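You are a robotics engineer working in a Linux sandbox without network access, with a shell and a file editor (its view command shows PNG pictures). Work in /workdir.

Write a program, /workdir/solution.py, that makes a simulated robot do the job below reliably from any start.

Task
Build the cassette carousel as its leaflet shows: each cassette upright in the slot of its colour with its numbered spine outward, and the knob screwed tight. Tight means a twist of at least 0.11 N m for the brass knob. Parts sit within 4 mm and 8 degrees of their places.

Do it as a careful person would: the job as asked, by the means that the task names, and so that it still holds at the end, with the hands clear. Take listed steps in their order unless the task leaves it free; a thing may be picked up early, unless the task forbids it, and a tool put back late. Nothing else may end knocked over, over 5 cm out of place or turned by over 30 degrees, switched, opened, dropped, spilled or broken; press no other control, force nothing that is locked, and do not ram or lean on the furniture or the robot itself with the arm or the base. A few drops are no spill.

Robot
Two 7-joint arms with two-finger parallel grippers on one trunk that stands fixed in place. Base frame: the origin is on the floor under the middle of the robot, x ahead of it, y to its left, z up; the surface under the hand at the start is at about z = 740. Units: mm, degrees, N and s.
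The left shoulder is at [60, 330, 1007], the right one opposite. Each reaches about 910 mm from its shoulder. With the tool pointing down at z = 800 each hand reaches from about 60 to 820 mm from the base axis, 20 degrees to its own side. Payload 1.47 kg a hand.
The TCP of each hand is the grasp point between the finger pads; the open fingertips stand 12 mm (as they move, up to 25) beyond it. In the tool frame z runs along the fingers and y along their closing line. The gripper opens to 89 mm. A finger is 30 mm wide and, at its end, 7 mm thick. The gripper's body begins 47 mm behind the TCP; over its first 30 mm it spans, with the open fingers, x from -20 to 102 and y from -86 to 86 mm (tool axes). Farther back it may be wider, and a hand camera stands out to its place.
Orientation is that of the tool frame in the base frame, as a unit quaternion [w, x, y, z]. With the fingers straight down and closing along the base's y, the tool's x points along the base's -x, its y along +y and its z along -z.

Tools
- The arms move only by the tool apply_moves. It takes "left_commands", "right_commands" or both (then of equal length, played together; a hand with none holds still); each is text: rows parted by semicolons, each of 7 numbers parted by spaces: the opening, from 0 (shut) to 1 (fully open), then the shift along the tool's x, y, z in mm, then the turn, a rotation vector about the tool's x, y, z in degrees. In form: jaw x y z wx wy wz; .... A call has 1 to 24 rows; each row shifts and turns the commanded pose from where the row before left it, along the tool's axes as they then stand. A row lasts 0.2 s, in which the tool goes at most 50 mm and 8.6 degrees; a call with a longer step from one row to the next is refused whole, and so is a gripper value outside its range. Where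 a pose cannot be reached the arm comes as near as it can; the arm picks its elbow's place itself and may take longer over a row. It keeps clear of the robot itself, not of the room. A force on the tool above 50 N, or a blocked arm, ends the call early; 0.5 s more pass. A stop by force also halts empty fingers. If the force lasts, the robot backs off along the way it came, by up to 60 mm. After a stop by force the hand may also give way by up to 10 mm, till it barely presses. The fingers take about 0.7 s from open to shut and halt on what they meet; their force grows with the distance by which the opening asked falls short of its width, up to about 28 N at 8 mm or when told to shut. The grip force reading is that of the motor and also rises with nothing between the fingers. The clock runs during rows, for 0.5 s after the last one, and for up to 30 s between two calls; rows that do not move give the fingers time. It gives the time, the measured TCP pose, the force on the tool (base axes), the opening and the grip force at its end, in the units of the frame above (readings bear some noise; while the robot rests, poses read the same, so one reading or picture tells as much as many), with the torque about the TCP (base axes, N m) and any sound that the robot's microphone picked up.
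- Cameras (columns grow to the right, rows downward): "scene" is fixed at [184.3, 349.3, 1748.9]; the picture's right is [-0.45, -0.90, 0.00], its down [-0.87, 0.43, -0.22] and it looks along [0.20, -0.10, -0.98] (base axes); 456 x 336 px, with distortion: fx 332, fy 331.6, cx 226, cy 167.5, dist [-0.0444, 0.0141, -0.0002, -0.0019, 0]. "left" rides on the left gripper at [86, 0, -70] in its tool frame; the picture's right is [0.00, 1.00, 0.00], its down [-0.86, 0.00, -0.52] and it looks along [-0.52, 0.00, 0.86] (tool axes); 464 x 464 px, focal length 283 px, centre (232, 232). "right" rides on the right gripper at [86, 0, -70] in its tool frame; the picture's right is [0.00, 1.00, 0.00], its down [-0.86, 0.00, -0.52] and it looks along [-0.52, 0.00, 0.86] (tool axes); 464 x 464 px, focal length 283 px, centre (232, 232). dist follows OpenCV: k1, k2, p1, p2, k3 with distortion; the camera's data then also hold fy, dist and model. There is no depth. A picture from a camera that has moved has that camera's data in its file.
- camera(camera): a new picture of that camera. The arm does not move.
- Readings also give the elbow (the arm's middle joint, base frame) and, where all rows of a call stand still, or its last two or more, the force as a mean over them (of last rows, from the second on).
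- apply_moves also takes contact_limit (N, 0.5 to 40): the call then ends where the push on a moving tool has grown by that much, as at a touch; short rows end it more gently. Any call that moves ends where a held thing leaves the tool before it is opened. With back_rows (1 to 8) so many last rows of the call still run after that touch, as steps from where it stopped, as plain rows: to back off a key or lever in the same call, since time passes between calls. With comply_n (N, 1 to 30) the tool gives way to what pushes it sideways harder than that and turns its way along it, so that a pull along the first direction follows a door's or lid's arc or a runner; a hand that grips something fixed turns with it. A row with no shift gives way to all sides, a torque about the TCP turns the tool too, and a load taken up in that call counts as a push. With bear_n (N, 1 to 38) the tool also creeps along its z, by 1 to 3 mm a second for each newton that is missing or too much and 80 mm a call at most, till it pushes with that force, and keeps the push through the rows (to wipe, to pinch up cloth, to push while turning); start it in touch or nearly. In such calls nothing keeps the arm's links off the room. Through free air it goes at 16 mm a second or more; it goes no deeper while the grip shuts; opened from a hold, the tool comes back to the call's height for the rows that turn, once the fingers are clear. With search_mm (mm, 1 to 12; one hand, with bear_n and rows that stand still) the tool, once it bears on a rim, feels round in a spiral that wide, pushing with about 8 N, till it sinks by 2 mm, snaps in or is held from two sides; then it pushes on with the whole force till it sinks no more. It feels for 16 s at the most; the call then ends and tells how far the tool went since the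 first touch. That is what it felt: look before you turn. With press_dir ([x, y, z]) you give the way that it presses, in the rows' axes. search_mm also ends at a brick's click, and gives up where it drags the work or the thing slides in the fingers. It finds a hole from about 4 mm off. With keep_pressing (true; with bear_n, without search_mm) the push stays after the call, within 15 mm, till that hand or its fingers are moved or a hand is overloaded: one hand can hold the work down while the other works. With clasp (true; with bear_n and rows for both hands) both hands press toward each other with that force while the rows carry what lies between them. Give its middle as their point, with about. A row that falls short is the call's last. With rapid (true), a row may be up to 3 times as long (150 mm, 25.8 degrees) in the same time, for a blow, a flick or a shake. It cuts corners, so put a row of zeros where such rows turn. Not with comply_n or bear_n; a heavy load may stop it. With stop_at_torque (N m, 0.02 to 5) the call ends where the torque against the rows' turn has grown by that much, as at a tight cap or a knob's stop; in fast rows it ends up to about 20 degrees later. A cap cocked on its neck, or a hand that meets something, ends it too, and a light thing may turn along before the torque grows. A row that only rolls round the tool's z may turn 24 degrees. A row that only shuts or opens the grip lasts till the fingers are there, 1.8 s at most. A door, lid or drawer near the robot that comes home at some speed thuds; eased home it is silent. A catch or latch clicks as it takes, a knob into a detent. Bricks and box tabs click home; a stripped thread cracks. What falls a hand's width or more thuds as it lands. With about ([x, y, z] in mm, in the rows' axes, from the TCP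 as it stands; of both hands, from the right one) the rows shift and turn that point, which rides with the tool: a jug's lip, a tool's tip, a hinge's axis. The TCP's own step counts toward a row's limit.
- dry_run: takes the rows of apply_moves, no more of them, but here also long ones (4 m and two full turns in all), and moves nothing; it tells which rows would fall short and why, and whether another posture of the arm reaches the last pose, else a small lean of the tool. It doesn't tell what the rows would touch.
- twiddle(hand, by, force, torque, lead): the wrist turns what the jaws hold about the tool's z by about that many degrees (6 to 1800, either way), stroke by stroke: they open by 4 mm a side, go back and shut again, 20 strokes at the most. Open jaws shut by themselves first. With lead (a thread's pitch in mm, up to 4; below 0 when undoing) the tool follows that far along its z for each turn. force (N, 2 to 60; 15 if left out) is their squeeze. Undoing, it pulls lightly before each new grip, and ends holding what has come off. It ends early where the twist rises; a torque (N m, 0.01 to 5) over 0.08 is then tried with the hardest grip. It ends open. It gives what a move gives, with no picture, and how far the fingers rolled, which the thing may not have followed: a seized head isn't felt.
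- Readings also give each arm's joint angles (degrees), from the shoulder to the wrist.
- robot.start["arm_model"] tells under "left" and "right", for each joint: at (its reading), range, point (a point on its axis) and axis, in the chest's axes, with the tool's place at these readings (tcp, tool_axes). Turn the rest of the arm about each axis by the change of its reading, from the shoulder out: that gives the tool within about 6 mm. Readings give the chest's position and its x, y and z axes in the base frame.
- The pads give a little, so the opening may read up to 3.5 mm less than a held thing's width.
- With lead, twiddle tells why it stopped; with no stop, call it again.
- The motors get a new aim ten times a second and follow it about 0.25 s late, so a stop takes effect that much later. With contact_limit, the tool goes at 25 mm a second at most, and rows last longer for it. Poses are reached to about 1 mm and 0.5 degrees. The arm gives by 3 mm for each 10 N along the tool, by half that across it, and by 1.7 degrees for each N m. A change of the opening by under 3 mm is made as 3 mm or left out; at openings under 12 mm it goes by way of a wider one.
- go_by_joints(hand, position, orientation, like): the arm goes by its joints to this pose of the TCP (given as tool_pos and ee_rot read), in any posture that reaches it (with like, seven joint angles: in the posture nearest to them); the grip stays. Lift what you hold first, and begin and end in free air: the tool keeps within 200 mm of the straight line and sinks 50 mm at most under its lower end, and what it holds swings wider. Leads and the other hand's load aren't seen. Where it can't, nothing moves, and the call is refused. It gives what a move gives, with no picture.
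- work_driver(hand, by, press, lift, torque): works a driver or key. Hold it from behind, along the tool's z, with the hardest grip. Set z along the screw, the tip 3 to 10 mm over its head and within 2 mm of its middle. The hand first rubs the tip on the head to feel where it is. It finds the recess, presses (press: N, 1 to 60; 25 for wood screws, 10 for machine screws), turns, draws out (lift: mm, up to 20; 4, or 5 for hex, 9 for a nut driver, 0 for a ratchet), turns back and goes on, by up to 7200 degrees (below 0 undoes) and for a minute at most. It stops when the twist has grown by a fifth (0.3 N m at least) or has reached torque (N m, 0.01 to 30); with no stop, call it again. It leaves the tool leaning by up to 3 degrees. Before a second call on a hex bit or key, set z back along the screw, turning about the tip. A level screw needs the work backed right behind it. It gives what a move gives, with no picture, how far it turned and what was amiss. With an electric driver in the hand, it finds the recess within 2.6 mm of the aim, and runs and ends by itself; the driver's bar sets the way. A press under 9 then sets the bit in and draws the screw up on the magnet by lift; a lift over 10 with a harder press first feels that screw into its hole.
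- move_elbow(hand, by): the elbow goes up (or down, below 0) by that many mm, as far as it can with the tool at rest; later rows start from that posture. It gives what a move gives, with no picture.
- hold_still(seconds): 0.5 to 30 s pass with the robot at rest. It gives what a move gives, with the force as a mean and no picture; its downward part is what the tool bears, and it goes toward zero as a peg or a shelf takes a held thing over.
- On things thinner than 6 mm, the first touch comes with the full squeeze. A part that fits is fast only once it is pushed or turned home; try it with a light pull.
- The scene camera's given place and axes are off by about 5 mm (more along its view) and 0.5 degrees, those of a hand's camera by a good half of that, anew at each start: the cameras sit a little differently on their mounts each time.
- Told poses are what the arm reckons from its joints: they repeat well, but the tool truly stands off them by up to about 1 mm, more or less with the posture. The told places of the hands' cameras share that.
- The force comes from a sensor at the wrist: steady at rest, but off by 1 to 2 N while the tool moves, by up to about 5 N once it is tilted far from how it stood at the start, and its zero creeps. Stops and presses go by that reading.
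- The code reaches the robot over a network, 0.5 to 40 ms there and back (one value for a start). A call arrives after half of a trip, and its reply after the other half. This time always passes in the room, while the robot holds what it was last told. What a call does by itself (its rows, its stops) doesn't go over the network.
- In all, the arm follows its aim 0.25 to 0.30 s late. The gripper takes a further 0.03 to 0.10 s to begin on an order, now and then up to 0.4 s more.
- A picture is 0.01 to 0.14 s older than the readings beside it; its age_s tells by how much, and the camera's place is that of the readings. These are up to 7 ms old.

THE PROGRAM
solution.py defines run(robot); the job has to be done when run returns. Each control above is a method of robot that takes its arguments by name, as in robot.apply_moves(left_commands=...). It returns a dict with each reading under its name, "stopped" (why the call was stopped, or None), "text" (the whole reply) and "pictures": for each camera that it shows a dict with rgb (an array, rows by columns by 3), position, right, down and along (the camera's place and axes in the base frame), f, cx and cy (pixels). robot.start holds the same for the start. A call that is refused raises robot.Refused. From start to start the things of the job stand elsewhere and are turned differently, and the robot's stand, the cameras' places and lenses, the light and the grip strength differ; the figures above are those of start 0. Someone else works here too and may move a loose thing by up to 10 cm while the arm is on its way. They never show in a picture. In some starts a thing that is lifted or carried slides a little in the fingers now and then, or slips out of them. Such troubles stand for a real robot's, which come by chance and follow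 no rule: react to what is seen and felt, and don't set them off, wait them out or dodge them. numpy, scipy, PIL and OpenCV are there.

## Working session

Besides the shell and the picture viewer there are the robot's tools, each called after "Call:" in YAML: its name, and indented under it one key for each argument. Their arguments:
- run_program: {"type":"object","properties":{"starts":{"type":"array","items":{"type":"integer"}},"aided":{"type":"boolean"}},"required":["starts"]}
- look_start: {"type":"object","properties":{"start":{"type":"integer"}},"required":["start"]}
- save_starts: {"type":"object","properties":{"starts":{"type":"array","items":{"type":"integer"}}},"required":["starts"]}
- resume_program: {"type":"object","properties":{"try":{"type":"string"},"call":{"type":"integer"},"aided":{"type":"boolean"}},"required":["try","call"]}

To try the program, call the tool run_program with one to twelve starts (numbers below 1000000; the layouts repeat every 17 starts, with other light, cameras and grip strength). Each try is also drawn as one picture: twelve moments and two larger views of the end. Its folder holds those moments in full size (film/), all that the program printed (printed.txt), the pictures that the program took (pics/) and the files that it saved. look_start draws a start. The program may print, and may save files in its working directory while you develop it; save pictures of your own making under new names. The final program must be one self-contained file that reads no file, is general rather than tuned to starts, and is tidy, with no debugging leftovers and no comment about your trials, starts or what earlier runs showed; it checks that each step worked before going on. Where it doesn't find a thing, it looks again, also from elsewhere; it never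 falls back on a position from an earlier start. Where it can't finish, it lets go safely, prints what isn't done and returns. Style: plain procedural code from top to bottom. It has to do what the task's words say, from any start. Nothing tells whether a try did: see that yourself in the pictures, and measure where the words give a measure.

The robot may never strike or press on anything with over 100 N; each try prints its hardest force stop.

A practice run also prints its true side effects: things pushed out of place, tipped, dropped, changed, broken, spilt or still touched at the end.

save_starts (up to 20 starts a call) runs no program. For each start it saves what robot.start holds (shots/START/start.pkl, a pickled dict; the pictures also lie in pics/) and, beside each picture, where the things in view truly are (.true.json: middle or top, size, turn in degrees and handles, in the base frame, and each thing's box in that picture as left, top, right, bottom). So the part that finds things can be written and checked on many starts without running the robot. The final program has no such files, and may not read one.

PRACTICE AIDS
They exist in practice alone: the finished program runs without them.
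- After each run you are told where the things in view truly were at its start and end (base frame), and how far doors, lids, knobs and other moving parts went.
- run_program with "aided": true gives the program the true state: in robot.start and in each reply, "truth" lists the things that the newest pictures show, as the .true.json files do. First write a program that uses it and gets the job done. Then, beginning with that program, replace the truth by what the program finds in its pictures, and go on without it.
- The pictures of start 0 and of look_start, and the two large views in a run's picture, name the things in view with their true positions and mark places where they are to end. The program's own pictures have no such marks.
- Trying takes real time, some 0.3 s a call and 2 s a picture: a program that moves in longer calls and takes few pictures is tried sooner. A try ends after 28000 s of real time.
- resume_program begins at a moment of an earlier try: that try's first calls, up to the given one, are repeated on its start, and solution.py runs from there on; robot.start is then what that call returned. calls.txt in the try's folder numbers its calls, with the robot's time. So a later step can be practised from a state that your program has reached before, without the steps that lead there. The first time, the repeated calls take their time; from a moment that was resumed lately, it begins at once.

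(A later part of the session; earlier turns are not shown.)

```bash
cd /workdir && cat src/f_room.py src/g_watch.py
```

```text
# ---------------------------------------------------------------- room to move
# What stands on the table is taken as upright prisms with rounded corners:
# rows of x, y, yaw, half length, half width, rounding and top.

TABLE_TOP = [0, 0, 0, 5000, 5000, 0, TABLE]


def prisms_of(model, pose):
    rows = []
    for piece in model.pieces:
        corners = placed(pose, piece.corners)
        plan = cv2.convexHull(corners[:, :2].astype(np.float32))
        (x, y), (length, width), yaw = cv2.minAreaRect(plan)
        rounding = min(length, width) / 2 * (cv2.contourArea(plan) < 0.82 * length * width)
        rows.append([x, y, yaw, length / 2 - rounding, width / 2 - rounding, rounding, corners[:, 2].max()])
    return rows


def fixtures(leaflet, rack, platter, shoulder):
    """What stays put: the leaflet, the rack, the window and the walls round them, the arm's base and the other kit."""
    steps = [[*placed(leaflet, [97 + 15.5 * k, 0, 0])[:2], azimuth(leaflet[:3, 0]), 97 - 15.5 * k, 210, 0, TABLE + 44.2 * (k + 1)]
             for k in range(6)]
    return [*steps,
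            *prisms_of(RACK, rack),
            [0, rack[1, 3] + 218 + 1000, 0, 5000, 1000, 0, 3000],
            *[[rack[0, 3] + x, rack[1, 3] + 189 + 1000, 0, 1000, 1000, 0, 3000] for x in (144 + 1000, -280 - 1000)],
            [leaflet[0, 3] + 260 + 1000, 0, 0, 1000, 5000, 0, 3000],
            [*shoulder[:2], 0, 0, 0, 70, shoulder[2]],
            [0, platter[1, 3] - 140 - 1000, 0, 5000, 1000, 0, TABLE + 185]]


def obstacles(job, without=()):
    names = [name for name in job.poses if name not in (job.held, *without, *job.lost)]
    return np.array([*job.fixtures, *[row for name in names for row in prisms_of(SHAPES[name], pose_of(job, name))]])


def plan_distance(points, prisms):
    """From each point to each prism, seen from above."""
    x, y = points[..., 0, None] - prisms[:, 0], points[..., 1, None] - prisms[:, 1]
    cos, sin = np.cos(np.radians(prisms[:, 2])), np.sin(np.radians(prisms[:, 2]))
    along, across = np.abs(x * cos + y * sin) - prisms[:, 3], np.abs(y * cos - x * sin) - prisms[:, 4]
    return outside(along, across) - prisms[:, 5]


def outside(a, b):
    return np.hypot(np.maximum(a, 0), np.maximum(b, 0)) + np.minimum(np.maximum(a, b), 0)


def finger_balls(gap):
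    """Balls that fill the fingers, as rows of x, y, z and radius in the tool frame."""
    return np.array([[x * (15 - r), side * (gap / 2 + r), fingertip(gap) - depth, r] for side in (-1, 1) for x in (-1, 0, 1)
                     for depth, r in ((3.5, 3.5), (11, 4.5), (21, 6), (33, 6))])


def body_balls(gap):
    knuckles = [[0, side * (gap / 2 + y), z, r] for side in (-1, 1) for y, z, r in ((13, -24, 10), (20, -40, 13), (27, -58, 15))]
    return np.array([*knuckles, [0, -28, -69, 22], [0, 0, -69, 22], [0, 28, -69, 22], [0, -20, -110, 32], [0, 20, -110, 32],
                     [0, 0, -150, 48], [0, 0, -200, 45], [0, 0, -250, 45], [0, 0, -290, 48],
                     [-38, 0, -102, 24], [92, 0, -80, 25], [62, 0, -104, 16]], float)


def on_tool(chain, balls):
    centres = chain.tcp[:, None] + balls[:, :3] @ chain.tool.transpose(0, 2, 1)
    return np.concatenate([centres, np.broadcast_to(balls[:, 3:], (*centres.shape[:2], 1))], -1)


def arm_balls(chain, gap):
    """Balls that fill the hand's body and the forearm, for each posture."""
    elbow, wrist = chain.points[:, 3:4], chain.points[:, 5:6]
    centres = np.hstack([elbow + (wrist - elbow) * np.linspace(0, 1, 6)[:, None], elbow + 70 * chain.axes[:, 3:4]])
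    return np.hstack([on_tool(chain, body_balls(gap)), np.dstack([centres, np.full(centres.shape[:2], 55)])])


def clearance(balls, prisms, wider=0.0):
    """For each set of balls, the least distance to each prism."""
    balls, prisms = balls.astype(np.float32), prisms.astype(np.float32)
    return (outside(plan_distance(balls, prisms) - wider, balls[..., 2:3] - prisms[:, 6]) - balls[..., 3:]).min(1)


def crowding(distances, margin):
    return np.sum(np.maximum(1 - distances / margin, 0) ** 2, -1)


def rate(job, ways, gap, prisms, beside=(), spare=0.0):
    """How well the arm can go each of these ways; minus infinity where it can't.

    A way is a few stances. It must keep clear of the prisms throughout, and at
    its first stance also of those beside it, with some mm and degrees to spare.
    """
    worth, least = np.zeros(len(ways)), np.full(len(ways), 15.0)
    left, joints = np.arange(len(ways)), None
    for k in range(ways.shape[1]):
        if not len(left):
            break
        joints, room = postures(job.arm, ways[left, k], joints)
        chain, around = links(job.arm, joints), np.vstack([prisms, TABLE_TOP, *(beside if k == 0 else ())])
        fingers = clearance(on_tool(chain, finger_balls(gap)), around)
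        body = clearance(arm_balls(chain, gap), around)
        least[left] = np.minimum(least[left], room)
        worth[left] -= 10 * crowding(fingers, 8) + 25 * crowding(body, 25)
        worth[left] -= 0.04 * np.abs(joints - reading(job, "joint angles")).max(1) * (k == 0)
        able = (room > spare) & (fingers.min(1) > 0) & (body.min(1) > 3 + spare / 2)
        worth[left[~able]] = -np.inf
        left, joints = left[able], joints[able]
    return worth + least


def choose(job, ways, gap, prisms, liking=0.0, **options):
    """The best of these ways that the arm can go, or None."""
    worth = rate(job, ways, gap, prisms, **options) + liking
    return ways[np.argmax(worth)] if np.isfinite(worth).any() else None


def with_lift(stances, by):
    return np.stack([stances, raised(stances, by)], 1)


def rising(arm, stance, heights, seed=None):
    """Stances and postures straight above this stance, at these heights or as near as the arm gets."""
    stances = np.tile(stance, (len(heights), 1))
    stances[:, 2] = np.maximum(heights, stance[2])
    if seed is None:
        seed = postures(arm, stance[None])[0][0]
    joints, room = postures(arm, stances, np.tile(seed, (len(heights), 1)))
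    last = np.maximum(np.cumsum(np.cumprod(room > -6)) - 1, 0)
    return stances[last], joints[last]


def along_joints(route, step):
    pairs = zip(route[:-1], route[1:])
    return np.vstack([np.linspace(a, b, int(np.abs((b - a) / [1, 1, 1, 1, 1.5, 1.5, 2]).max() / step) + 2)[1:] for a, b in pairs])


def home(arm, height):
    """A stance from which the arm gets anywhere on its side of the table."""
    heading = -25 * arm.outboard
    return np.array([*(arm.shoulder + 430 * level(heading))[:2], height, heading, 0, 0])


def travel(job, goal):
    """Go up as far as is needed, over to the goal by the joints, and down to it."""
    arm, now, prisms = job.arm, stance_now(job), np.vstack([obstacles(job), TABLE_TOP])
    heights = np.arange(min(now[2], goal[2]), max(now[2], goal[2], TABLE + 380) + 1, 20)
    ups, firsts = rising(arm, now, heights, reading(job, "joint angles"))
    _, lasts = rising(arm, goal, heights)
    _, middles = rising(arm, home(arm, heights[0]), heights)
    load = finger_balls(max(arm.gap, job.width * bool(job.held)))
    if job.held:
        points = placed(job.grip, SHAPES[job.held].edges[:, 0])
        points = points[::len(points) // 150 + 1]
        load = np.vstack([load, np.column_stack([points, np.full(len(points), 2)])])
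    best = (np.inf,)
    for height, up, first, last, between in zip(heights, ups, firsts, lasts, middles):
        for via in ([], [np.append(between[:6], first[6]), np.append(between[:6], last[6])]):
            cost = 0.05 * (height - heights[0]) + 4 * len(via)
            if cost < best[0]:
                chain = links(arm, np.vstack([first, along_joints([first, *via, last], 2.0)]))
                balls = np.hstack([on_tool(chain, load), arm_balls(chain, arm.gap)])
                near = prisms[plan_distance(chain.tcp, prisms).min(0) < 350]
                cost += 100 * crowding(clearance(balls, near, wider=25).min(0), 20)
                if cost < best[0]:
                    gaps = clearance(balls, near)
                    best = (cost, up, [*via, last], (gaps - np.minimum(gaps[0] - 3, 0)).min())
    cost, up, route, least = best
    log("  travel", now, "to", goal, "up", up[2], "via", len(route) - 1, "cost", cost, "least", least)
    if least < 0:
        raise Trouble("there is no free way for the hand")
    if up[2] > now[2] + 2:
        go(job, up)
    for joints in along_joints([reading(job, "joint angles"), *route], 35.0):
        swing_to(job, joints)
    go(job, goal)


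def withdraw(job):
    """Take the hand straight up, then to where it is clear of everything."""
    now = stance_now(job)
    go(job, rising(job.arm, now, np.arange(now[2], max(now[2], TABLE + 280) + 1, 10), reading(job, "joint angles"))[0][-1], 20)
    travel(job, home(job.arm, TABLE + 340))


def look_at(job, spot, distance, sides, tilt=25):
    """Pictures of a spot, taken with the camera about so far round from the arm's line and the hand about so tilted."""
    options, views = stances_with(CAMERA + distance * SIGHT, spot, ALL_ROUND, range(-20, 60, 10)), []
    for side in sides:
        off = np.abs(wrap(options[:, 3] - bearing_from(job.arm, spot) - side))
        way = choose(job, options[:, None], job.arm.gap, obstacles(job), -0.5 * off - 0.8 * np.abs(options[:, 4] - tilt), spare=3)
        if way is not None:
            travel(job, way[0])
            views.append(look(job))
    return views

# ---------------------------------------------------------------- keeping track of the parts

SURE, LIKELY = 0.8, 0.5        # how well an outline has to fit a picture
TABLE_LOW, TABLE_HIGH = np.array([160, -270]), np.array([960, 640])
VIEWPOINTS = [(400, 380, 110, 25), (660, 380, 25, 31), (680, 130, 0, 31),
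              (640, -110, -20, 31), (400, -90, -100, 25), (380, 140, -30, 20)]


def others_than(job, name):
    """The other things whose places are known, as (model, pose) pairs."""
    own = {name, *(set(job.built) - set(SLOTS) if name == "foot" else ())}
    return [(SHAPES[other], pose_of(job, other)) for other in job.poses if other not in own | job.lost]


def blockers_for(job, name, spot=None):
    """What may hide the thing from the camera, where it is or at this spot."""
    here = pose_of(job, name)[:2, 3] if spot is None else spot[:2]
    return [(model, pose) for model, pose in others_than(job, name) if np.linalg.norm(pose[:2, 3] - here) < 130 + model.radius]


def vacant(job, spots, name):
    """The spots where no other thing stands."""
    without = [name, *(job.built if name == "foot" else ())]
    return spots[plan_distance(spots, obstacles(job, without)).min(1) > GRIPS[name][0] / 2 - 8]


def overview(job, offset=(0, 0)):
    """Pictures of the whole of this side of the table, from above everything on it."""
    views = []
    for x, y, side, tilt in VIEWPOINTS:
        spot = np.array([x + offset[0], y + offset[1], TABLE])
        stance = stances_with(CAMERA + 400 * SIGHT, spot, [bearing_from(job.arm, spot) + side], [tilt])
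        swing_to(job, postures(job.arm, stance)[0][0])
        views.append(look(job))
    return views


def look_round(job, spot):
    """Pictures from three sides of a spot, with the fingers straight down."""
    outward = bearing_from(job.arm, spot)
    reach = min(np.linalg.norm((spot - job.arm.shoulder)[:2]), 610)
    place = job.arm.shoulder[:2] + reach * level(outward)[:2]
    views = []
    for height, side in ((300, -125), (260, -125), (260, 0), (260, 125), (300, 125)):
        stance = np.array([*place, TABLE + height, outward + side, 0, 0])
        if height > 260 and not views:
            swing_to(job, postures(job.arm, stance[None])[0][0])
        elif height > 260:
            go(job, stance)
        else:
            follow(job, [stance])
            views.append(look(job))
    return views


def find_all(job, views):
    """Find the parts in these pictures; gives the name of the first that is missing, if any."""
    coarse, fine = grid(TABLE_LOW, TABLE_HIGH, 5), grid(TABLE_LOW, TABLE_HIGH, 3)
    found = candidates(shape(*DISC), views, coarse, [np.eye(4)], 1)
    fit, platter = turned_to_fit(SHAPES["platter"], found[0][1], views) if found else (0, None)
    if fit < 0.4:
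        return "platter"
    fit, foot = (candidates(SHAPES["foot"], views, coarse, [np.eye(4)], 2) or [(0, None)])[0]
    if fit < 0.35:
        return "foot"
    views += look_round(job, foot[:3, 3])
    things = [[SHAPES["platter"], platter], [SHAPES["foot"], foot]]
    job.lens = calibrate(views, things, job.lens)
    job.poses = {"platter": things[0][1], "foot": things[1][1]}
    rack, cassettes = find_rack(views, coarse[np.linalg.norm(coarse - platter[:3, 3], axis=1) > 200])
    if rack is None:
        return "cassettes"
    job.poses.update(cassettes)
    behind = grid((rack[0, 3] + 60, -100), (TABLE_HIGH[0] + 60, 500), 5)
    fit, leaflet = candidates(LEAFLET, views, behind, [pose_at([0, 0, 0], yaw) for yaw in range(-12, 13, 2)], 3)[0]
    log("leaflet", fit, leaflet[:3, 3], azimuth(leaflet[:3, 0]))
    job.fixtures, job.table_edge = fixtures(leaflet, rack, job.poses["platter"], job.arm.shoulder), rack[0, 3] - 234
    for name in ("crown", "column", "bearing", "knob"):
        found = candidates(SHAPES[name], views, vacant(job, fine, name), [np.eye(4)], 4, others_than(job, name))
        log(name, [(round(fit, 2), np.round(pose[:2, 3]).tolist()) for fit, pose in found])
        if not found or found[0][0] < LIKELY:
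            return name
        job.poses[name] = found[0][1]
    things = [[CASSETTE_TOP if name in SLOTS else SHAPES[name], pose] for name, pose in job.poses.items()]
    job.lens = calibrate(views, things, job.lens, (2.5, 2, 2))
    for name, (_, pose) in zip(job.poses, things):
        job.poses[name] = pose_at([*pose[:2, 3], TABLE + 4 * (name in SLOTS)], azimuth(pose[:3, 0]))
    job.table_tint = tint_at(views, free_spots(job, "knob", 20)).mean()
    log("lens", job.lens)
    return None


def survey(job):
    set_gap(job, FULL_GAP)
    go(job, raised(stance_now(job), max(TABLE + 320 - stance_now(job)[2], 0)))
    for offset in ((0, 0), (-40, -50), (30, 20)):
        missing = find_all(job, overview(job, offset))
        if not missing:
            return
    raise Trouble(f"the {missing} can't be found")


def stands(pose):
    return lean_of(pose) < 3


def slotted(job, name):
    return name == "platter" or name == "foot" and "platter" in job.built


def refit(job, name, views):
    """How well a thing fits these pictures where it is thought to be, and its pose there."""
    turns = name in SLOTS or slotted(job, name) or not stands(job.poses[name])
    return refine(shape_of(job, name), job.poses[name], views, [2, 2, 0, 0, 0, 2 * turns], blockers=blockers_for(job, name))


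def could_be(job, name, pose, views):
    """Whether an upright cassette in this pose has about the right colour and isn't one of the others."""
    hue = np.angle(tint_of(views, pose, (-28, -5, 109), (28, 5, 109)), deg=True)
    return abs(wrap(hue - HUES[SLOTS.index(name)])) < 22 and all(apart(pose, other) > 15 for _, other in others_than(job, name))


def seek(job, name, views, reach):
    """The best fit and pose of a thing that stands on the table within this reach of where it was."""
    was, model, blockers = job.poses[name], shape_of(job, name), blockers_for(job, name)
    spots = grid(was[:2, 3] - reach, was[:2, 3] + reach, 3)
    if name in SLOTS:
        turns = [pose_at([0, 0, z], azimuth(was[:3, 0]) + yaw) for yaw in range(-80, 90, 10) for z in (0, 4)]
        found = [pair for pair in candidates(CASSETTE_TOP, views, spots, turns, 10, blockers) if could_be(job, name, pair[1], views)]
    elif slotted(job, name):
        lift = SEATS["platter"][2, 3] * (name == "foot")
        disc = shape(*[moved_piece(piece, pose_at(lift * UP)) for piece in DISC])
        found = [turned_to_fit(model, pose_at(pose[:3, 3], azimuth(was[:3, 0]) - 22), views, blockers, lift, job.built)
                 for _, pose in candidates(disc, views, vacant(job, spots, name), [np.eye(4)], 2, blockers)]
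    else:
        found = candidates(model, views, vacant(job, spots, name), [np.eye(4)], 4, blockers)
    return max(found, key=lambda pair: pair[0], default=(0, was))


def best_guess(job, name, views, reach):
    """A thing's fit and pose where it was, or wherever it has been pushed to."""
    fit, pose = refit(job, name, views)
    if fit < SURE and stands(pose):
        return max((fit + 0.05, pose), seek(job, name, views, reach), key=lambda pair: pair[0])
    return fit, pose


def relocate(job, name):
    """Look at a thing till it is seen at rest. Tells whether it is still where it was, and gives the last picture."""
    was, stance = job.poses[name], stance_now(job)
    for _ in range(6):
        last, view = job.poses[name], look(job)
        fit, pose = best_guess(job, name, [view], 130)
        log("  relocate", name, fit, pose[:3, 3], azimuth(pose[:3, 0]), "moved", (pose - last)[:2, 3])
        if fit < LIKELY:
            fit, pose = best_guess(job, name, look_at(job, last[:3, 3], 340, (-70, 70)), 170)
            log("  seek", name, fit, pose[:3, 3])
            if fit < LIKELY:
                raise Trouble(f"the {name} isn't where it was")
            if apart(pose, was) >= 8:
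                job.poses[name] = pose
                return False, view
            travel(job, stance)
        job.poses[name] = pose
        if apart(pose, last) < 3:
            return apart(pose, was) < 8, view
    raise Trouble(f"the {name} doesn't come to rest")


def check_grip(job, view):
    """Follow the held part if it has slid or swung between the fingers, and tell whether it is seen there.

    Only its edges along the closing line show that.
    """
    model, pose, blockers = SHAPES[job.held], view.tool @ job.grip, blockers_for(job, job.held)
    model = SimpleNamespace(**{**vars(model), "edges": model.edges[np.abs(unit(model.edges[:, 1]) @ job.grip[1, :3]) > 0.6]})
    axes = pose_at([0, 0, 0], azimuth(view.tool[:3, 1]) + 90)[:3, :3]
    still, _ = refine(model, pose, [view], [0.3, 0.2, 0.3, 0, 0.2, 0], axes, blockers)
    fit, slid = refine(model, pose, [view], [0.3, 0.2, 6, 0, 2, 0], axes, blockers, placed(view.tool, [0, 0, 12]))
    log("  grip", job.held, still, fit, (slid - pose)[:3, 3] @ axes, lean_of(slid))
    if fit > max(1.25 * still + 0.05, LIKELY):
        job.grip = np.linalg.inv(view.tool) @ slid
    return fit > 0.35


# ---------------------------------------------------------------- finding what has fallen or been knocked

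def maps_for(job, name, views):
    alike = {colour: [(SLOT, spun(pose_of(job, "platter"), 45 * k))] for k, colour in enumerate(SLOTS)}
    for part, colour in (*zip(SLOTS, SLOTS), ("knob", "yellow"), ("knob", "orange"), ("column", "red"), ("crown", "red")):
        if part in job.poses and part not in (name, *job.lost):
            alike[colour].append((SHAPES[part], pose_of(job, part)))
    alike.update(dict.fromkeys(job.lost & set(SLOTS) - {name}))
    return [colour_maps(view, name, job.table_tint, others_than(job, name), alike) for view in views]


def round_model(name):
    """What to look for of a round part, and the leans with which it may lie."""
    if name == "platter":
        return shape(*DISC), (0, 8, 16, 24)
    return SHAPES[name], (0, 25, 50, 74, 90) if name in EITHER_WAY_UP else (0, 25, 50, 74, 90, 135, 180)


def examine(job, name, spot):
    """Look at a spot from three sides; gives the fit and pose of the part that lies there, whichever way."""
    set_gap(job, FULL_GAP)
    views = look_at(job, spot, 380 if name == "platter" else 270, (-120, 0, 120), tilt=0)
    blockers = blockers_for(job, name, spot)
    if len(views) < 2:
        return 0, None
    if name in SLOTS:
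        fit, pose = fit_cassette(views, maps_for(job, name, views), spot, blockers)
    else:
        fit, pose = fit_round(*round_model(name), views, spot, blockers)
    if name in EITHER_WAY_UP and lean_of(pose) > 90:
        pose = pose @ pose_at(SHAPES[name].height * UP, 0, 180)
    if stands(pose):
        height = TABLE if pose[2, 3] < TABLE + 2 else pose[2, 3]
        pose = pose_at([*middle_of(name, pose)[:2], height], azimuth(pose[:3, 0]))
    if name in SLOTS and fit > LIKELY:
        if stands(pose):
            side = azimuth(pose[:3, 0]) - bearing_from(job.arm, spot)
            views += look_at(job, middle_of(name, pose) + 25 * UP, 220, (side, side + 180), tilt=-20)
        log("  spine", lettering(views, pose, blockers), lettering(views, spun(pose, 180), blockers))
        pose = spun(pose, 180 * (spine_ahead(views, pose, blockers) < 0))
    if name == "platter":
        pose = turned_to_fit(SHAPES[name], pose, views, blockers)[1]
    log("  examined", name, fit, middle_of(name, pose), "lean", lean_of(pose), "x", pose[:3, 0])
    return fit, pose


def likely_spots(job, name, views):
    """Where the middle of a lost part may be, going by these pictures; the likeliest come first."""
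    was, prisms = job.poses[name][:3, 3], obstacles(job)

    def in_the_open(points):
        return clearance(np.column_stack([points, np.full(len(points), 3)])[:, None], prisms).min(1) > 0

    if name in SLOTS:
        spots = np.vstack([grid((job.table_edge, TABLE_LOW[1]), TABLE_HIGH + 100, 6, TABLE + z) for z in (14, 40, 70, 100, 140)])
        maps = [cv2.GaussianBlur(colours, (0, 0), 6) for colours in maps_for(job, name, views)]
        seen = sum(sample(colours, project(view, spots)[:, None])[:, 0] for view, colours in zip(views, maps))
        votes = seen[:, 0] / (seen[:, 2] + 1) * in_the_open(spots)
        for _ in range(4):
            spot = spots[votes.argmax()]
            votes[np.linalg.norm((spots - spot)[:, :2], axis=1) < 60] = 0
            yield spot
        return
    model, leans = round_model(name)
    near = np.vstack([grid(was[:2] - 130, was[:2] + 130, 3, z) for z in (TABLE, TABLE + 17, TABLE + 37, was[2])])
    for spots, ways in ((near, lying(model, leans[:1], 15)), (grid(TABLE_LOW, TABLE_HIGH + 100, 4), lying(model, leans[::2], 15)),
                        (near, lying(model, leans, 15))):
        spots = spots[in_the_open(spots + model.height / 2 * UP)]
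        for fit, pose in candidates(model, views, spots, ways, 5, others_than(job, name))[:2]:
            log("  rough", name, fit, middle_of(name, pose), lean_of(pose))
            if fit > 0.4:
                yield middle_of(name, pose)


def search(job, name, spots):
    """Examine these spots in turn for a lost part."""
    best = (0, None)
    for spot in spots:
        fit, pose = examine(job, name, spot)
        if fit > LIKELY and np.linalg.norm(middle_of(name, pose) - spot) > 50:
            fit, pose = examine(job, name, middle_of(name, pose))
        best = max(best, (fit, pose), key=lambda pair: pair[0])
        if fit > SURE:
            break
    if best[0] < (0.75 if name in SLOTS else 0.6):
        raise Trouble(f"the {name} can't be found")
    job.poses[name] = best[1]
    job.lost.discard(name)


def take_stock(job):
    """Look over the table and find whatever isn't where it was."""
    set_gap(job, FULL_GAP)
    views = overview(job)
    for name in sorted(job.lost & {"bearing", "platter", "column", "crown"}):
        on_spindle = job.poses["foot"] @ pose_at((heights_for(name)[0] - TABLE) * UP)
        if refine(round_model(name)[0], on_spindle, views, [1, 1, 1, 0, 0, 0], blockers=blockers_for(job, "foot"))[0] > SURE:
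            job.lost.discard(name)
            job.built.append(name)
    fit, pose = best_guess(job, "foot", views, 200)
    log("  stock foot", fit, pose[:3, 3])
    if fit < 0.4:
        raise Trouble("the foot can't be found")
    job.poses["foot"] = pose
    for name in set(job.poses) - set(job.built) - job.lost:
        fit, pose = refit(job, name, views)
        log("  stock", name, fit, apart(pose, job.poses[name]))
        if fit < (LIKELY + 0.1 if stands(pose) else SURE) or apart(pose, job.poses[name]) > 3:
            job.lost.add(name)
    for name in [name for name in ORDER if name in job.lost]:
        search(job, name, likely_spots(job, name, views))
```

```bash
cd /workdir && cat src/h_hands.py
```

```text
# ---------------------------------------------------------------- taking and setting down

TILTS = {"platter": [-35, -40, -45], "knob": [0], **dict.fromkeys(SLOTS, [0, 10, 20, 30]),
         **dict.fromkeys(("foot", "bearing", "column", "crown"), [0, 10, 20, 30, 40, 50, -10, -20, -30])}
PROBES = [(0, 0), (0, 1.5), (0, -1.5), (1.8, 0.8), (-1.8, -0.8), (1.8, -1), (-1.8, 1)]


def open_gap(width):
    return min(width + 15, FULL_GAP)


def grasps(name, pose, headings, tilts):
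    """Stances that take an upright part, with the fingers' lowest corner at its grip height."""
    width, low = GRIPS[name]
    stances = stances_with([0, 0, 0], pose[:3, 3], headings, tilts)
    lean, tip = np.radians(stances[:, 4]), fingertip(width)
    on_axis = np.column_stack([np.interp(stances[:, 4], [-35, 0, 25], [5, 0, -8]), 0 * lean, 0 * lean + tip - 6])
    stances[:, :2] -= np.einsum("nij,nj->ni", tool_axes(*stances[:, 3:].T), on_axis)[:, :2]
    stances[:, 2] += low + tip * np.cos(lean) + 15 * np.abs(np.sin(lean))
    return stances


def headings_for(name, pose):
    """A cassette is taken by its faces with the camera at its back, a round part from any side."""
    return [azimuth(pose[:3, 0]) + 180] if name in SLOTS else ALL_ROUND


def plan_grasp(job, name, pose, tilts, extra=()):
    """The best stance with one of these tilts for taking a part that stands in this pose, or None."""
    if not tilts or not stands(pose):
        return None
    options = grasps(name, pose, headings_for(name, pose), tilts)
    way = choose(job, with_lift(options, 85 if name == "foot" else 130), open_gap(GRIPS[name][0]),
                 np.vstack([obstacles(job, [name]), *prisms_of(SHAPES[name], pose), *extra]), -1.5 * np.abs(options[:, 4]))
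    return None if way is None else way[0]


def above(name, pose, stance):
    """How far the hand has to rise from this stance for the fingers to clear the part."""
    lowest = placed(tool_pose(stance), finger_balls(40)[:, :3])[:, 2].min() - 3.5
    return (placed(pose, SHAPES[name].corners)[:, 2].max() - lowest) / np.cos(np.radians(stance[5]))


def pick(job, name, stance, width):
    """Look at a part from just above it and, unless it has been moved, take it. Tells whether it is held."""
    was = job.poses[name]
    rise = above(name, was, stance)
    set_gap(job, open_gap(width))
    travel(job, raised(stance, rise + 50))
    if not relocate(job, name)[0]:
        return False
    pose = job.poses[name]
    if not stands(was) and apart(pose, was) > 3:
        job.lost.add(name)
        raise Trouble(f"the {name} doesn't lie as it seemed to")
    change = pose @ np.linalg.inv(was)
    stance = np.array([*placed(change, stance[:3]), stance[3] + azimuth(change[:3, 0]), *stance[4:]])
    go(job, raised(stance, rise + 10))
    go(job, raised(stance, 6), 5, contact_limit=5)
    follow(job, [stance], 2, contact_limit=5)
    if apart(measured_pose(job), tool_pose(stance)) > 3:
        raise Trouble(f"the fingers met something at the {name}")
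    set_gap(job, 0)
    log("  picked", name, stance, "gap", reading(job, "finger_gap"))
    if not width - 5 < reading(job, "finger_gap") < width + 2.5:
        set_gap(job, open_gap(width))
        raise Trouble(f"the fingers didn't close on the {name} as they should")
    now = stance_now(job)
    job.grip = np.linalg.inv(tool_pose([*now[:3], stance[3], now[4], stance[5]])) @ pose
    job.grip[1, 3] = 0
    job.held, job.width = name, width
    go(job, raised(now, 12 if stands(pose) else 45), 4)
    return True


def upright_tilt(grips):
    """The tilt of the hand at which a part in such a grip is upright."""
    return np.degrees(np.arctan2(grips[..., 0, 2], -grips[..., 2, 2]))


def holding_at(job, pose, headings=None):
    """Stances that hold the part upright at this pose, turned as the pose says unless headings are given."""
    tilt = upright_tilt(job.grip)
    if headings is None:
        headings = [azimuth(pose[:3, 0]) - azimuth(tool_axes(0.0, tilt) @ job.grip[:3, 0])]
    return stances_with(job.grip[:3, 3], pose[:3, 3], headings, [tilt])


def let_go(job):
    """Open the fingers and raise them clear of the part, and of the spindle if they are beside it."""
    name, pose, now = job.held, pose_of(job, job.held), stance_now(job)
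    job.held, job.poses[name] = None, pose
    set_gap(job, open_gap(job.width))
    spindle = above("foot", job.poses["foot"], now) if name in ("platter", "column") else 0
    go(job, raised(now, max(above(name, pose, now), spindle * (apart(pose, job.poses["foot"]) < 90)) + 20), 15)


def lower(job, by):
    """Lower the hand by up to so much, till it or its load bears on something; a second touch confirms the first."""
    bottom = stance_now(job)[2] - by
    for _ in range(2):
        shift(job, (bottom - stance_now(job)[2]) * UP, 2, contact_limit=4)


def finished_bulk(job):
    return [*job.poses["foot"][:2, 3], 0, 0, 0, 108, TABLE + 146]


def free_spots(job, name, radius, keep_clear=()):
    """A few spots within reach where there is and will be room for the part, the best first."""
    spots = grid(TABLE_LOW, TABLE_HIGH, 10)
    reach = np.linalg.norm((spots - job.arm.shoulder)[:, :2], axis=1)
    prisms = np.vstack([obstacles(job, [name]), *keep_clear, *([] if name == "platter" else [finished_bulk(job)])])
    room = plan_distance(spots, prisms).min(1) - radius
    worth = np.minimum(room, 55) - 0.03 * np.linalg.norm((spots - pose_of(job, name)[:3, 3])[:, :2], axis=1)
    worth -= 0.3 * np.maximum(reach - 620, 0)
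    worth[(room < 6) | (reach < 280) | (reach > 780) | (spots[:, 0] < job.table_edge + radius + 10)] = -np.inf
    chosen = []
    while len(chosen) < 12 and np.isfinite(worth.max()):
        chosen.append(spots[worth.argmax()])
        worth[np.linalg.norm(spots - chosen[-1], axis=1) < 35] = -np.inf
    return np.reshape(chosen, (-1, 3))


def ways_to_rest(name, grips, width):
    """For parts in these grips: each lean with which they can be let go, and what speaks against it for each grip."""
    corners = SHAPES[name].corners[ConvexHull(SHAPES[name].corners).vertices]
    fingers, body, ways = finger_balls(width), body_balls(open_gap(width)), {}
    for lean, cost in [(side * lean, cost) for lean, cost in RESTS[name].items() for side in (-1, 1)]:
        tilts = wrap(upright_tilt(grips) + lean)
        up = tool_axes(0 * tilts, tilts)[:, 2]
        floor = (np.einsum("ni,nij->nj", up, grips[:, :3, :3]) @ corners.T).min(1) + np.sum(up * grips[:, :3, 3], 1)
        low_fingers, low_body = ((up @ balls[:, :3].T - balls[:, 3]).min(1) - floor for balls in (fingers, body))
        against = 10 * cost + 0.3 * np.maximum(np.abs(tilts - 5) - 45, 0) + 0.5 * np.maximum(30 - low_body, 0)
        ways[lean] = np.where((low_fingers > 0.5) & (low_body > 8) & (tilts > -60) & (tilts < 95), against, np.inf)
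    return ways


def resting(name, grip, lean):
    """For a part that is to rest with this lean: the hand's tilt, the tool's point that comes onto the spot, and the room it takes."""
    tilt = wrap(upright_tilt(grip) + lean)
    corners = placed(grip, SHAPES[name].corners) @ tool_axes(0.0, tilt).T
    point = np.append((corners.min(0) + corners.max(0))[:2] / 2, corners[:, 2].min())
    return tilt, point @ tool_axes(0.0, tilt), np.linalg.norm((corners - point)[:, :2], axis=1).max()


def leads_on(job, name, pose, cost, keep_clear):
    """Whether a part that is let go in this pose can be taken for its seat, or else for a better rest."""
    if cost > 2:
        return plan_regrasp(job, name, pose, keep_clear, cost) is not None
    standing = pose_at([*middle_of(name, pose)[:2], TABLE], azimuth(pose[:3, 0]))
    return plan_grasp(job, name, standing, TILTS[name][:3], [finished_bulk(job)] * (name in ("crown", "knob"))) is not None


def plan_rest(job, name, grip, width, lean, keep_clear=(), anyhow=False):
    """The spot and heading for setting a part down with this lean, or None."""
    tilt, point, radius = resting(name, grip, lean)
    spots = free_spots(job, name, radius + 15 * (lean % 90 != 0), keep_clear)
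    if not len(spots):
        return None
    options = np.vstack([stances_with(point, spot, ALL_ROUND[::2], [tilt]) for spot in spots])
    ranks = np.repeat(np.arange(len(spots)), len(ALL_ROUND[::2]))
    worth = rate(job, with_lift(options, 110), open_gap(width), obstacles(job, [name]), spare=3) - 1.5 * ranks
    for _ in range(8):
        best = np.argmax(worth)
        if not np.isfinite(worth[best]):
            break
        if anyhow or leads_on(job, name, tool_pose(options[best]) @ grip, RESTS[name][abs(lean)], keep_clear):
            return spots[ranks[best]], options[best, 3]
        alike = np.linalg.norm(spots[ranks] - spots[ranks[best]], axis=1) < 100
        worth[alike & (np.abs(wrap(options[:, 3] - options[best, 3])) < 30)] = -np.inf
    return None


def set_down(job, keep_clear=()):
    """Put the held part on a free spot of the table, standing if the hand can manage that."""
    name = job.held
    ways = ways_to_rest(name, job.grip[None], job.width)
    leans = sorted((lean for lean in ways if np.isfinite(ways[lean][0])), key=lambda lean: ways[lean][0])
    for anyhow, lean in product((False, True), leans):
        plan = plan_rest(job, name, job.grip, job.width, lean, keep_clear, anyhow)
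        if plan:
            break
    else:
        raise Trouble(f"there is no room to set the {name} down")

    def stance():
        tilt, point, _ = resting(name, job.grip, lean)
        return stances_with(point, plan[0], [plan[1]], [tilt])[0]

    travel(job, raised(stance(), 25))
    check_grip(job, look(job))
    log("  rest", name, lean, stance())
    follow(job, [raised(stance(), 12)], 5, contact_limit=4)
    lower(job, 22)
    let_go(job)
    search(job, name, [middle_of(name, job.poses[name])])


def holds(name, pose):
    """Many ways to take a part as it lies: for each waist its width, the stances and how well the pads cover it."""
    random, tilts = np.random.default_rng(0), np.repeat(np.arange(-50, 81, 10), 60)
    for k, (width, across, low, high) in enumerate(WAISTS[name]):
        core = np.array([[x, 0, z] for x in np.linspace(-across, across, across // 3 + 1) for z in np.linspace(low, high, 18)])
        spins = [90 * k, 90 * k + 180] if name in SLOTS else np.degrees(np.arctan2(pose[2, 1], pose[2, 0])) + np.arange(0, 360, 20)
        stances, covers = [], []
        for frame in [spun(pose, spin) for spin in spins if abs(spun(pose, spin)[2, 1]) < 0.8]:
            heading, cant = azimuth(frame[:3, 1]) + 90, np.degrees(np.arcsin(frame[2, 1]))
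            axes, points = tool_axes(heading + 0 * tilts, tilts, cant + 0 * tilts), placed(frame, core)
            pads = random.uniform([-10, 0, -20], [10, 0, -2], (len(tilts), 3)) + fingertip(width) * UP
            places = random.choice(points, len(tilts)) - np.einsum("nij,nj->ni", axes, pads)
            under = (points - places[:, None]) @ axes - (fingertip(width) - 12) * UP
            covers.append(np.exp(-np.sum((under / 12) ** 2, -1)).sum(1))
            stances.append(np.column_stack([places, heading + 0 * tilts, tilts, cant + 0 * tilts]))
        if stances:
            yield width, np.vstack(stances), np.concatenate(covers) / np.max(covers)


def depth_in(model, points):
    """How far outside a model each point lies, at least."""
    return np.min([(points @ piece.planes[:, :3].T + piece.planes[:, 3]).max(-1) for piece in model.pieces], axis=0)


def plan_regrasp(job, name, pose, keep_clear, cost=np.inf):
    """The stance and width for taking a part, however it lies, and bringing it to a rest of less than this cost; or None."""
    prisms, plans = obstacles(job, [name]), []
    near = np.vstack([prisms[plan_distance(pose[:3, 3], prisms) < 400], TABLE_TOP])
    for width, stances, covers in holds(name, pose):
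        tools = SimpleNamespace(tcp=stances[:, :3], tool=tool_axes(*stances[:, 3:].T))
        hand = on_tool(tools, np.vstack([finger_balls(open_gap(width)), body_balls(open_gap(width))]))
        keep = np.flatnonzero((covers > 0.2) & (clearance(on_tool(tools, finger_balls(width)), near).min(1) > 2)
                              & (clearance(hand, near).min(1) > 0.5))
        keep = [k for k in keep if np.all(depth_in(SHAPES[name], placed(np.linalg.inv(pose), hand[k, :, :3])) > hand[k, :, 3] + 1)]
        if not keep:
            continue
        grips = np.array([np.linalg.inv(tool_pose(stance)) @ pose for stance in stances[keep]])
        worth = rate(job, with_lift(stances[keep], 110), open_gap(width), prisms) + 25 * covers[keep]
        worth -= 0.15 * np.linalg.norm(grips[:, :3, :3] @ (SHAPES[name].height / 2 * UP) + grips[:, :3, 3] - 12 * UP, axis=1)
        worth -= 0.2 * np.abs(stances[keep, 5]) + 0.2 * np.maximum(np.abs(stances[keep, 4] - 10) - 35, 0) + 8 * (width > 60)
        for lean, against in ways_to_rest(name, grips, width).items():
            plans += [(value, stance, width, grip, lean) for value, stance, grip in zip(worth - against, stances[keep], grips)
                      if np.isfinite(value) and RESTS[name][abs(lean)] < cost]
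    tried = set()
    for value, stance, width, grip, lean in sorted(plans, key=lambda plan: -plan[0]):
        kind = (width, lean, round(upright_tilt(grip) / 10))
        if kind not in tried and plan_rest(job, name, grip, width, lean, keep_clear):
            log("  regrasp" if cost == np.inf else "    then", name, value, stance, width, "lean", lean, "tilt", upright_tilt(grip) + lean, "tried", len(tried))
            return stance, width
        tried.add(kind)
    return None


def in_the_way(job, name):
    """A loose part that keeps the hand from this one, or None if taking others away wouldn't help."""
    here = middle_of(name, job.poses[name])
    distances = {other: np.linalg.norm(middle_of(other, job.poses[other]) - here) for other in job.poses if other not in (name, *job.built)}
    near = [other for other in sorted(distances, key=distances.get) if distances[other] < 220 and other not in ("foot", "platter")]
    for group in (*combinations(near, 1), *combinations(near[:4], 2), near):
        if group and plan_regrasp(SimpleNamespace(**{**vars(job), "lost": set(group)}), name, job.poses[name], ()):
            return group[0]
    return None


def drags(job, name):
    """Ways to draw a lying part along by a point on its top, as that point's start and end and the pose to expect; the best first."""
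    pose, model, prisms, found = job.poses[name], SHAPES[name], obstacles(job, [name]), []
    points, tall = placed(pose, model.edges[:, 0]), prisms[prisms[:, 6] > TABLE + 30]
    prisms = prisms[(prisms[:, 6] > points[:, 2].min() + 2) & (plan_distance(points, prisms).min(0) > -2)]
    for share, heading, length in product((0.15, 0.85), ALL_ROUND[::3], (35, 70)):
        start, tail = placed(pose, np.outer([share, 1 - share], model.height * UP))
        start[2] = points[np.linalg.norm((points - start)[:, :2], axis=1) < 36, 2].max()
        end = start + length * level(heading)
        change = pose_at(end, azimuth(end - tail) - azimuth(start - tail)) @ pose_at(-start)
        middle = middle_of(name, change @ pose)
        if plan_distance(placed(change, points), prisms).min() > -3 and middle[0] > job.table_edge + 50:
            room = min(plan_distance(middle, tall).min(), 130)
            found.append((room - 0.5 * max(np.linalg.norm((middle - job.arm.shoulder)[:2]) - 600, 0), start, end, change @ pose))
    return [way[1:] for way in sorted(found, key=lambda way: -way[0])]


def plan_drag(job, name):
    """The hand's way for drawing a part to where it can be gripped, or at least toward open table; or None."""
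    ways, prisms = [], obstacles(job, [name])
    for start, end, pose in drags(job, name):
        first, last = (stances_with([-12, 0, fingertip(0)], at, ALL_ROUND[::2], [0, 15, 30, 45, 60]) for at in (start, end))
        way = choose(job, np.stack([first, last, raised(first, 70), raised(last, 70)], 1), 0, prisms)
        if way is not None and plan_regrasp(job, name, pose, ()):
            return way
        ways += [] if way is None else [way]
    return ways[0] if ways else None


def drag(job, name):
    """Press the shut fingertips on a part that can't be gripped where it lies, and draw it along."""
    way = plan_drag(job, name)
    if way is None:
        raise Trouble(f"the hand can't get at the {name}")
    log("  drag", name, way[0], way[1] - way[0])
    set_gap(job, 0)
    travel(job, way[2])
    go(job, raised(way[0], 12), 10, contact_limit=5)
    lower(job, 20)
    shift(job, (way[1] - way[0])[:3], 4, bear_n=6, press_dir=(-UP @ measured_pose(job)[:3, :3]).tolist())
    go(job, way[3], 10)
    job.lost.add(name)
    search(job, name, [middle_of(name, job.poses[name]) + (way[1] - way[0])[:3] / 2])


def restand(job, name, keep_clear=(), depth=0):
    """Take a part that lies badly or is in the way, and set it down on a free spot; or take one step toward that."""
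    plan = plan_regrasp(job, name, job.poses[name], keep_clear)
    if plan:
        if pick(job, name, *plan):
            set_down(job, keep_clear)
        return
    other = in_the_way(job, name) if depth < 2 else None
    if other:
        log("  in the way", other)
        restand(job, other, [*keep_clear, [*middle_of(name, job.poses[name])[:2], 0, 0, 0, 130, TABLE]], depth + 1)
    elif stands(job.poses[name]):
        raise Trouble(f"the hand can't get at the {name}")
    else:
        drag(job, name)


# ---------------------------------------------------------------- putting parts in

def heights_for(name):
    """For the part's underside: where it comes to rest, where it enters, and where it is brought from."""
    if name in SLOTS:
        return TABLE + SEATS[name][2, 3], SLOT_LIP, STUD_TOP - 15
    return {"bearing": SHOULDER - 1.5, "knob": STUD_TOP - 4}.get(name, TABLE + SEATS[name][2, 3]), STUD_TOP, STUD_TOP + 22


def tilts_for(job, name):
    """The tilts of the hand with which the part can be put into its place."""
    seat, _, start = heights_for(name)
    pose, prisms = job.poses["foot"] @ SEATS[name], obstacles(job, [name])
    pose[2, 3] = seat
    return [tilt for tilt in TILTS[name] if choose(job, with_lift(grasps(name, pose, headings_for(name, pose), [tilt]), start - seat),
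                                                   open_gap(GRIPS[name][0]), prisms, spare=2) is not None]


def sink(job, seat, entry):
    """Lower the held part till it bears, slowly at the entry and at the seat, giving way sideways.

    Gives the height of its underside, and the way that it was pushed aside.
    """
    rest, height, snags = reading(job, "wrist_force"), pose_of(job, job.held)[2, 3], 0
    start = pose_of(job, job.held)[:2, 3]
    while height > seat - 4 and snags < 4:
        push, gliding = (reading(job, "wrist_force") - rest)[:2], seat + 7 < height < entry - 16
        aside = unit(push) * np.clip(0.25 * (np.linalg.norm(push) - 0.6), 0, 0.8)
        way = min(25, height - seat - 4) if gliding else 6
        stopped = shift(job, [*aside, -way], 5 if gliding else 1, contact_limit=8 if gliding else 4)
        before, height = height, pose_of(job, job.held)[2, 3]
        log("    sink", height, reading(job, "wrist_force") - rest)
        if stopped or before - height < 0.3 * way:
            snags += 1 if gliding else 4
    return height, pose_of(job, job.held)[:2, 3] - start


def put_in(job):
    """Bring the held part to its seat on the carousel; the hand still holds it there."""
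    name = job.held
    seat, entry, start = heights_for(name)
    heading, probes = None, list(PROBES)

    def stances_at(height, probe=(0, 0), headings=None):
        pose = job.poses["foot"] @ SEATS[name] @ pose_at([*probe, 0])
        pose[2, 3] = height
        return holding_at(job, pose, None if name in SLOTS else headings)

    for _ in range(len(PROBES) + 3):
        if heading is None:
            way = choose(job, with_lift(stances_at(seat, headings=ALL_ROUND), start - seat), open_gap(job.width), obstacles(job), spare=-4)
            if way is None:
                raise Trouble(f"the hand can't get at the place of the {name}")
            heading = way[0, 3]
            travel(job, stances_at(start, headings=[heading])[0])
            if name in SLOTS:
                stayed, view = relocate(job, "foot")
                check_grip(job, view)
                if not stayed:
                    heading = None
                    continue
                go(job, stances_at(STUD_TOP - 20)[0])
                go(job, stances_at(entry + 20)[0], 15)
        stayed, view = relocate(job, "foot") if name != "platter" else (True, look(job))
        if not check_grip(job, view):
            raise Trouble(f"the {name} doesn't sit in the fingers as it did")
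        if not stayed:
            heading = None
            continue
        for height in (entry + 12, entry + 5):
            go(job, stances_at(height, probes[0], [heading])[0], 4, contact_limit=4)
        log("  aim", name, (pose_of(job, name) - job.poses["foot"] @ SEATS[name])[:2, 3], probes[0])
        height, aside = sink(job, seat, entry)
        if seat - 4 <= height < seat + (2 if name == "knob" else 4):
            return
        go(job, raised(stance_now(job), entry + 20 - height), 10)
        tried = probes.pop(0)
        if np.linalg.norm(aside) > 0.5:
            probes.insert(0, tried + 1.5 * aside @ pose_of(job, "foot")[:2, :2] @ SEATS[name][:2, :2])
        if height < seat or not probes:
            break
    raise Trouble(f"the {name} doesn't go into its place")
```

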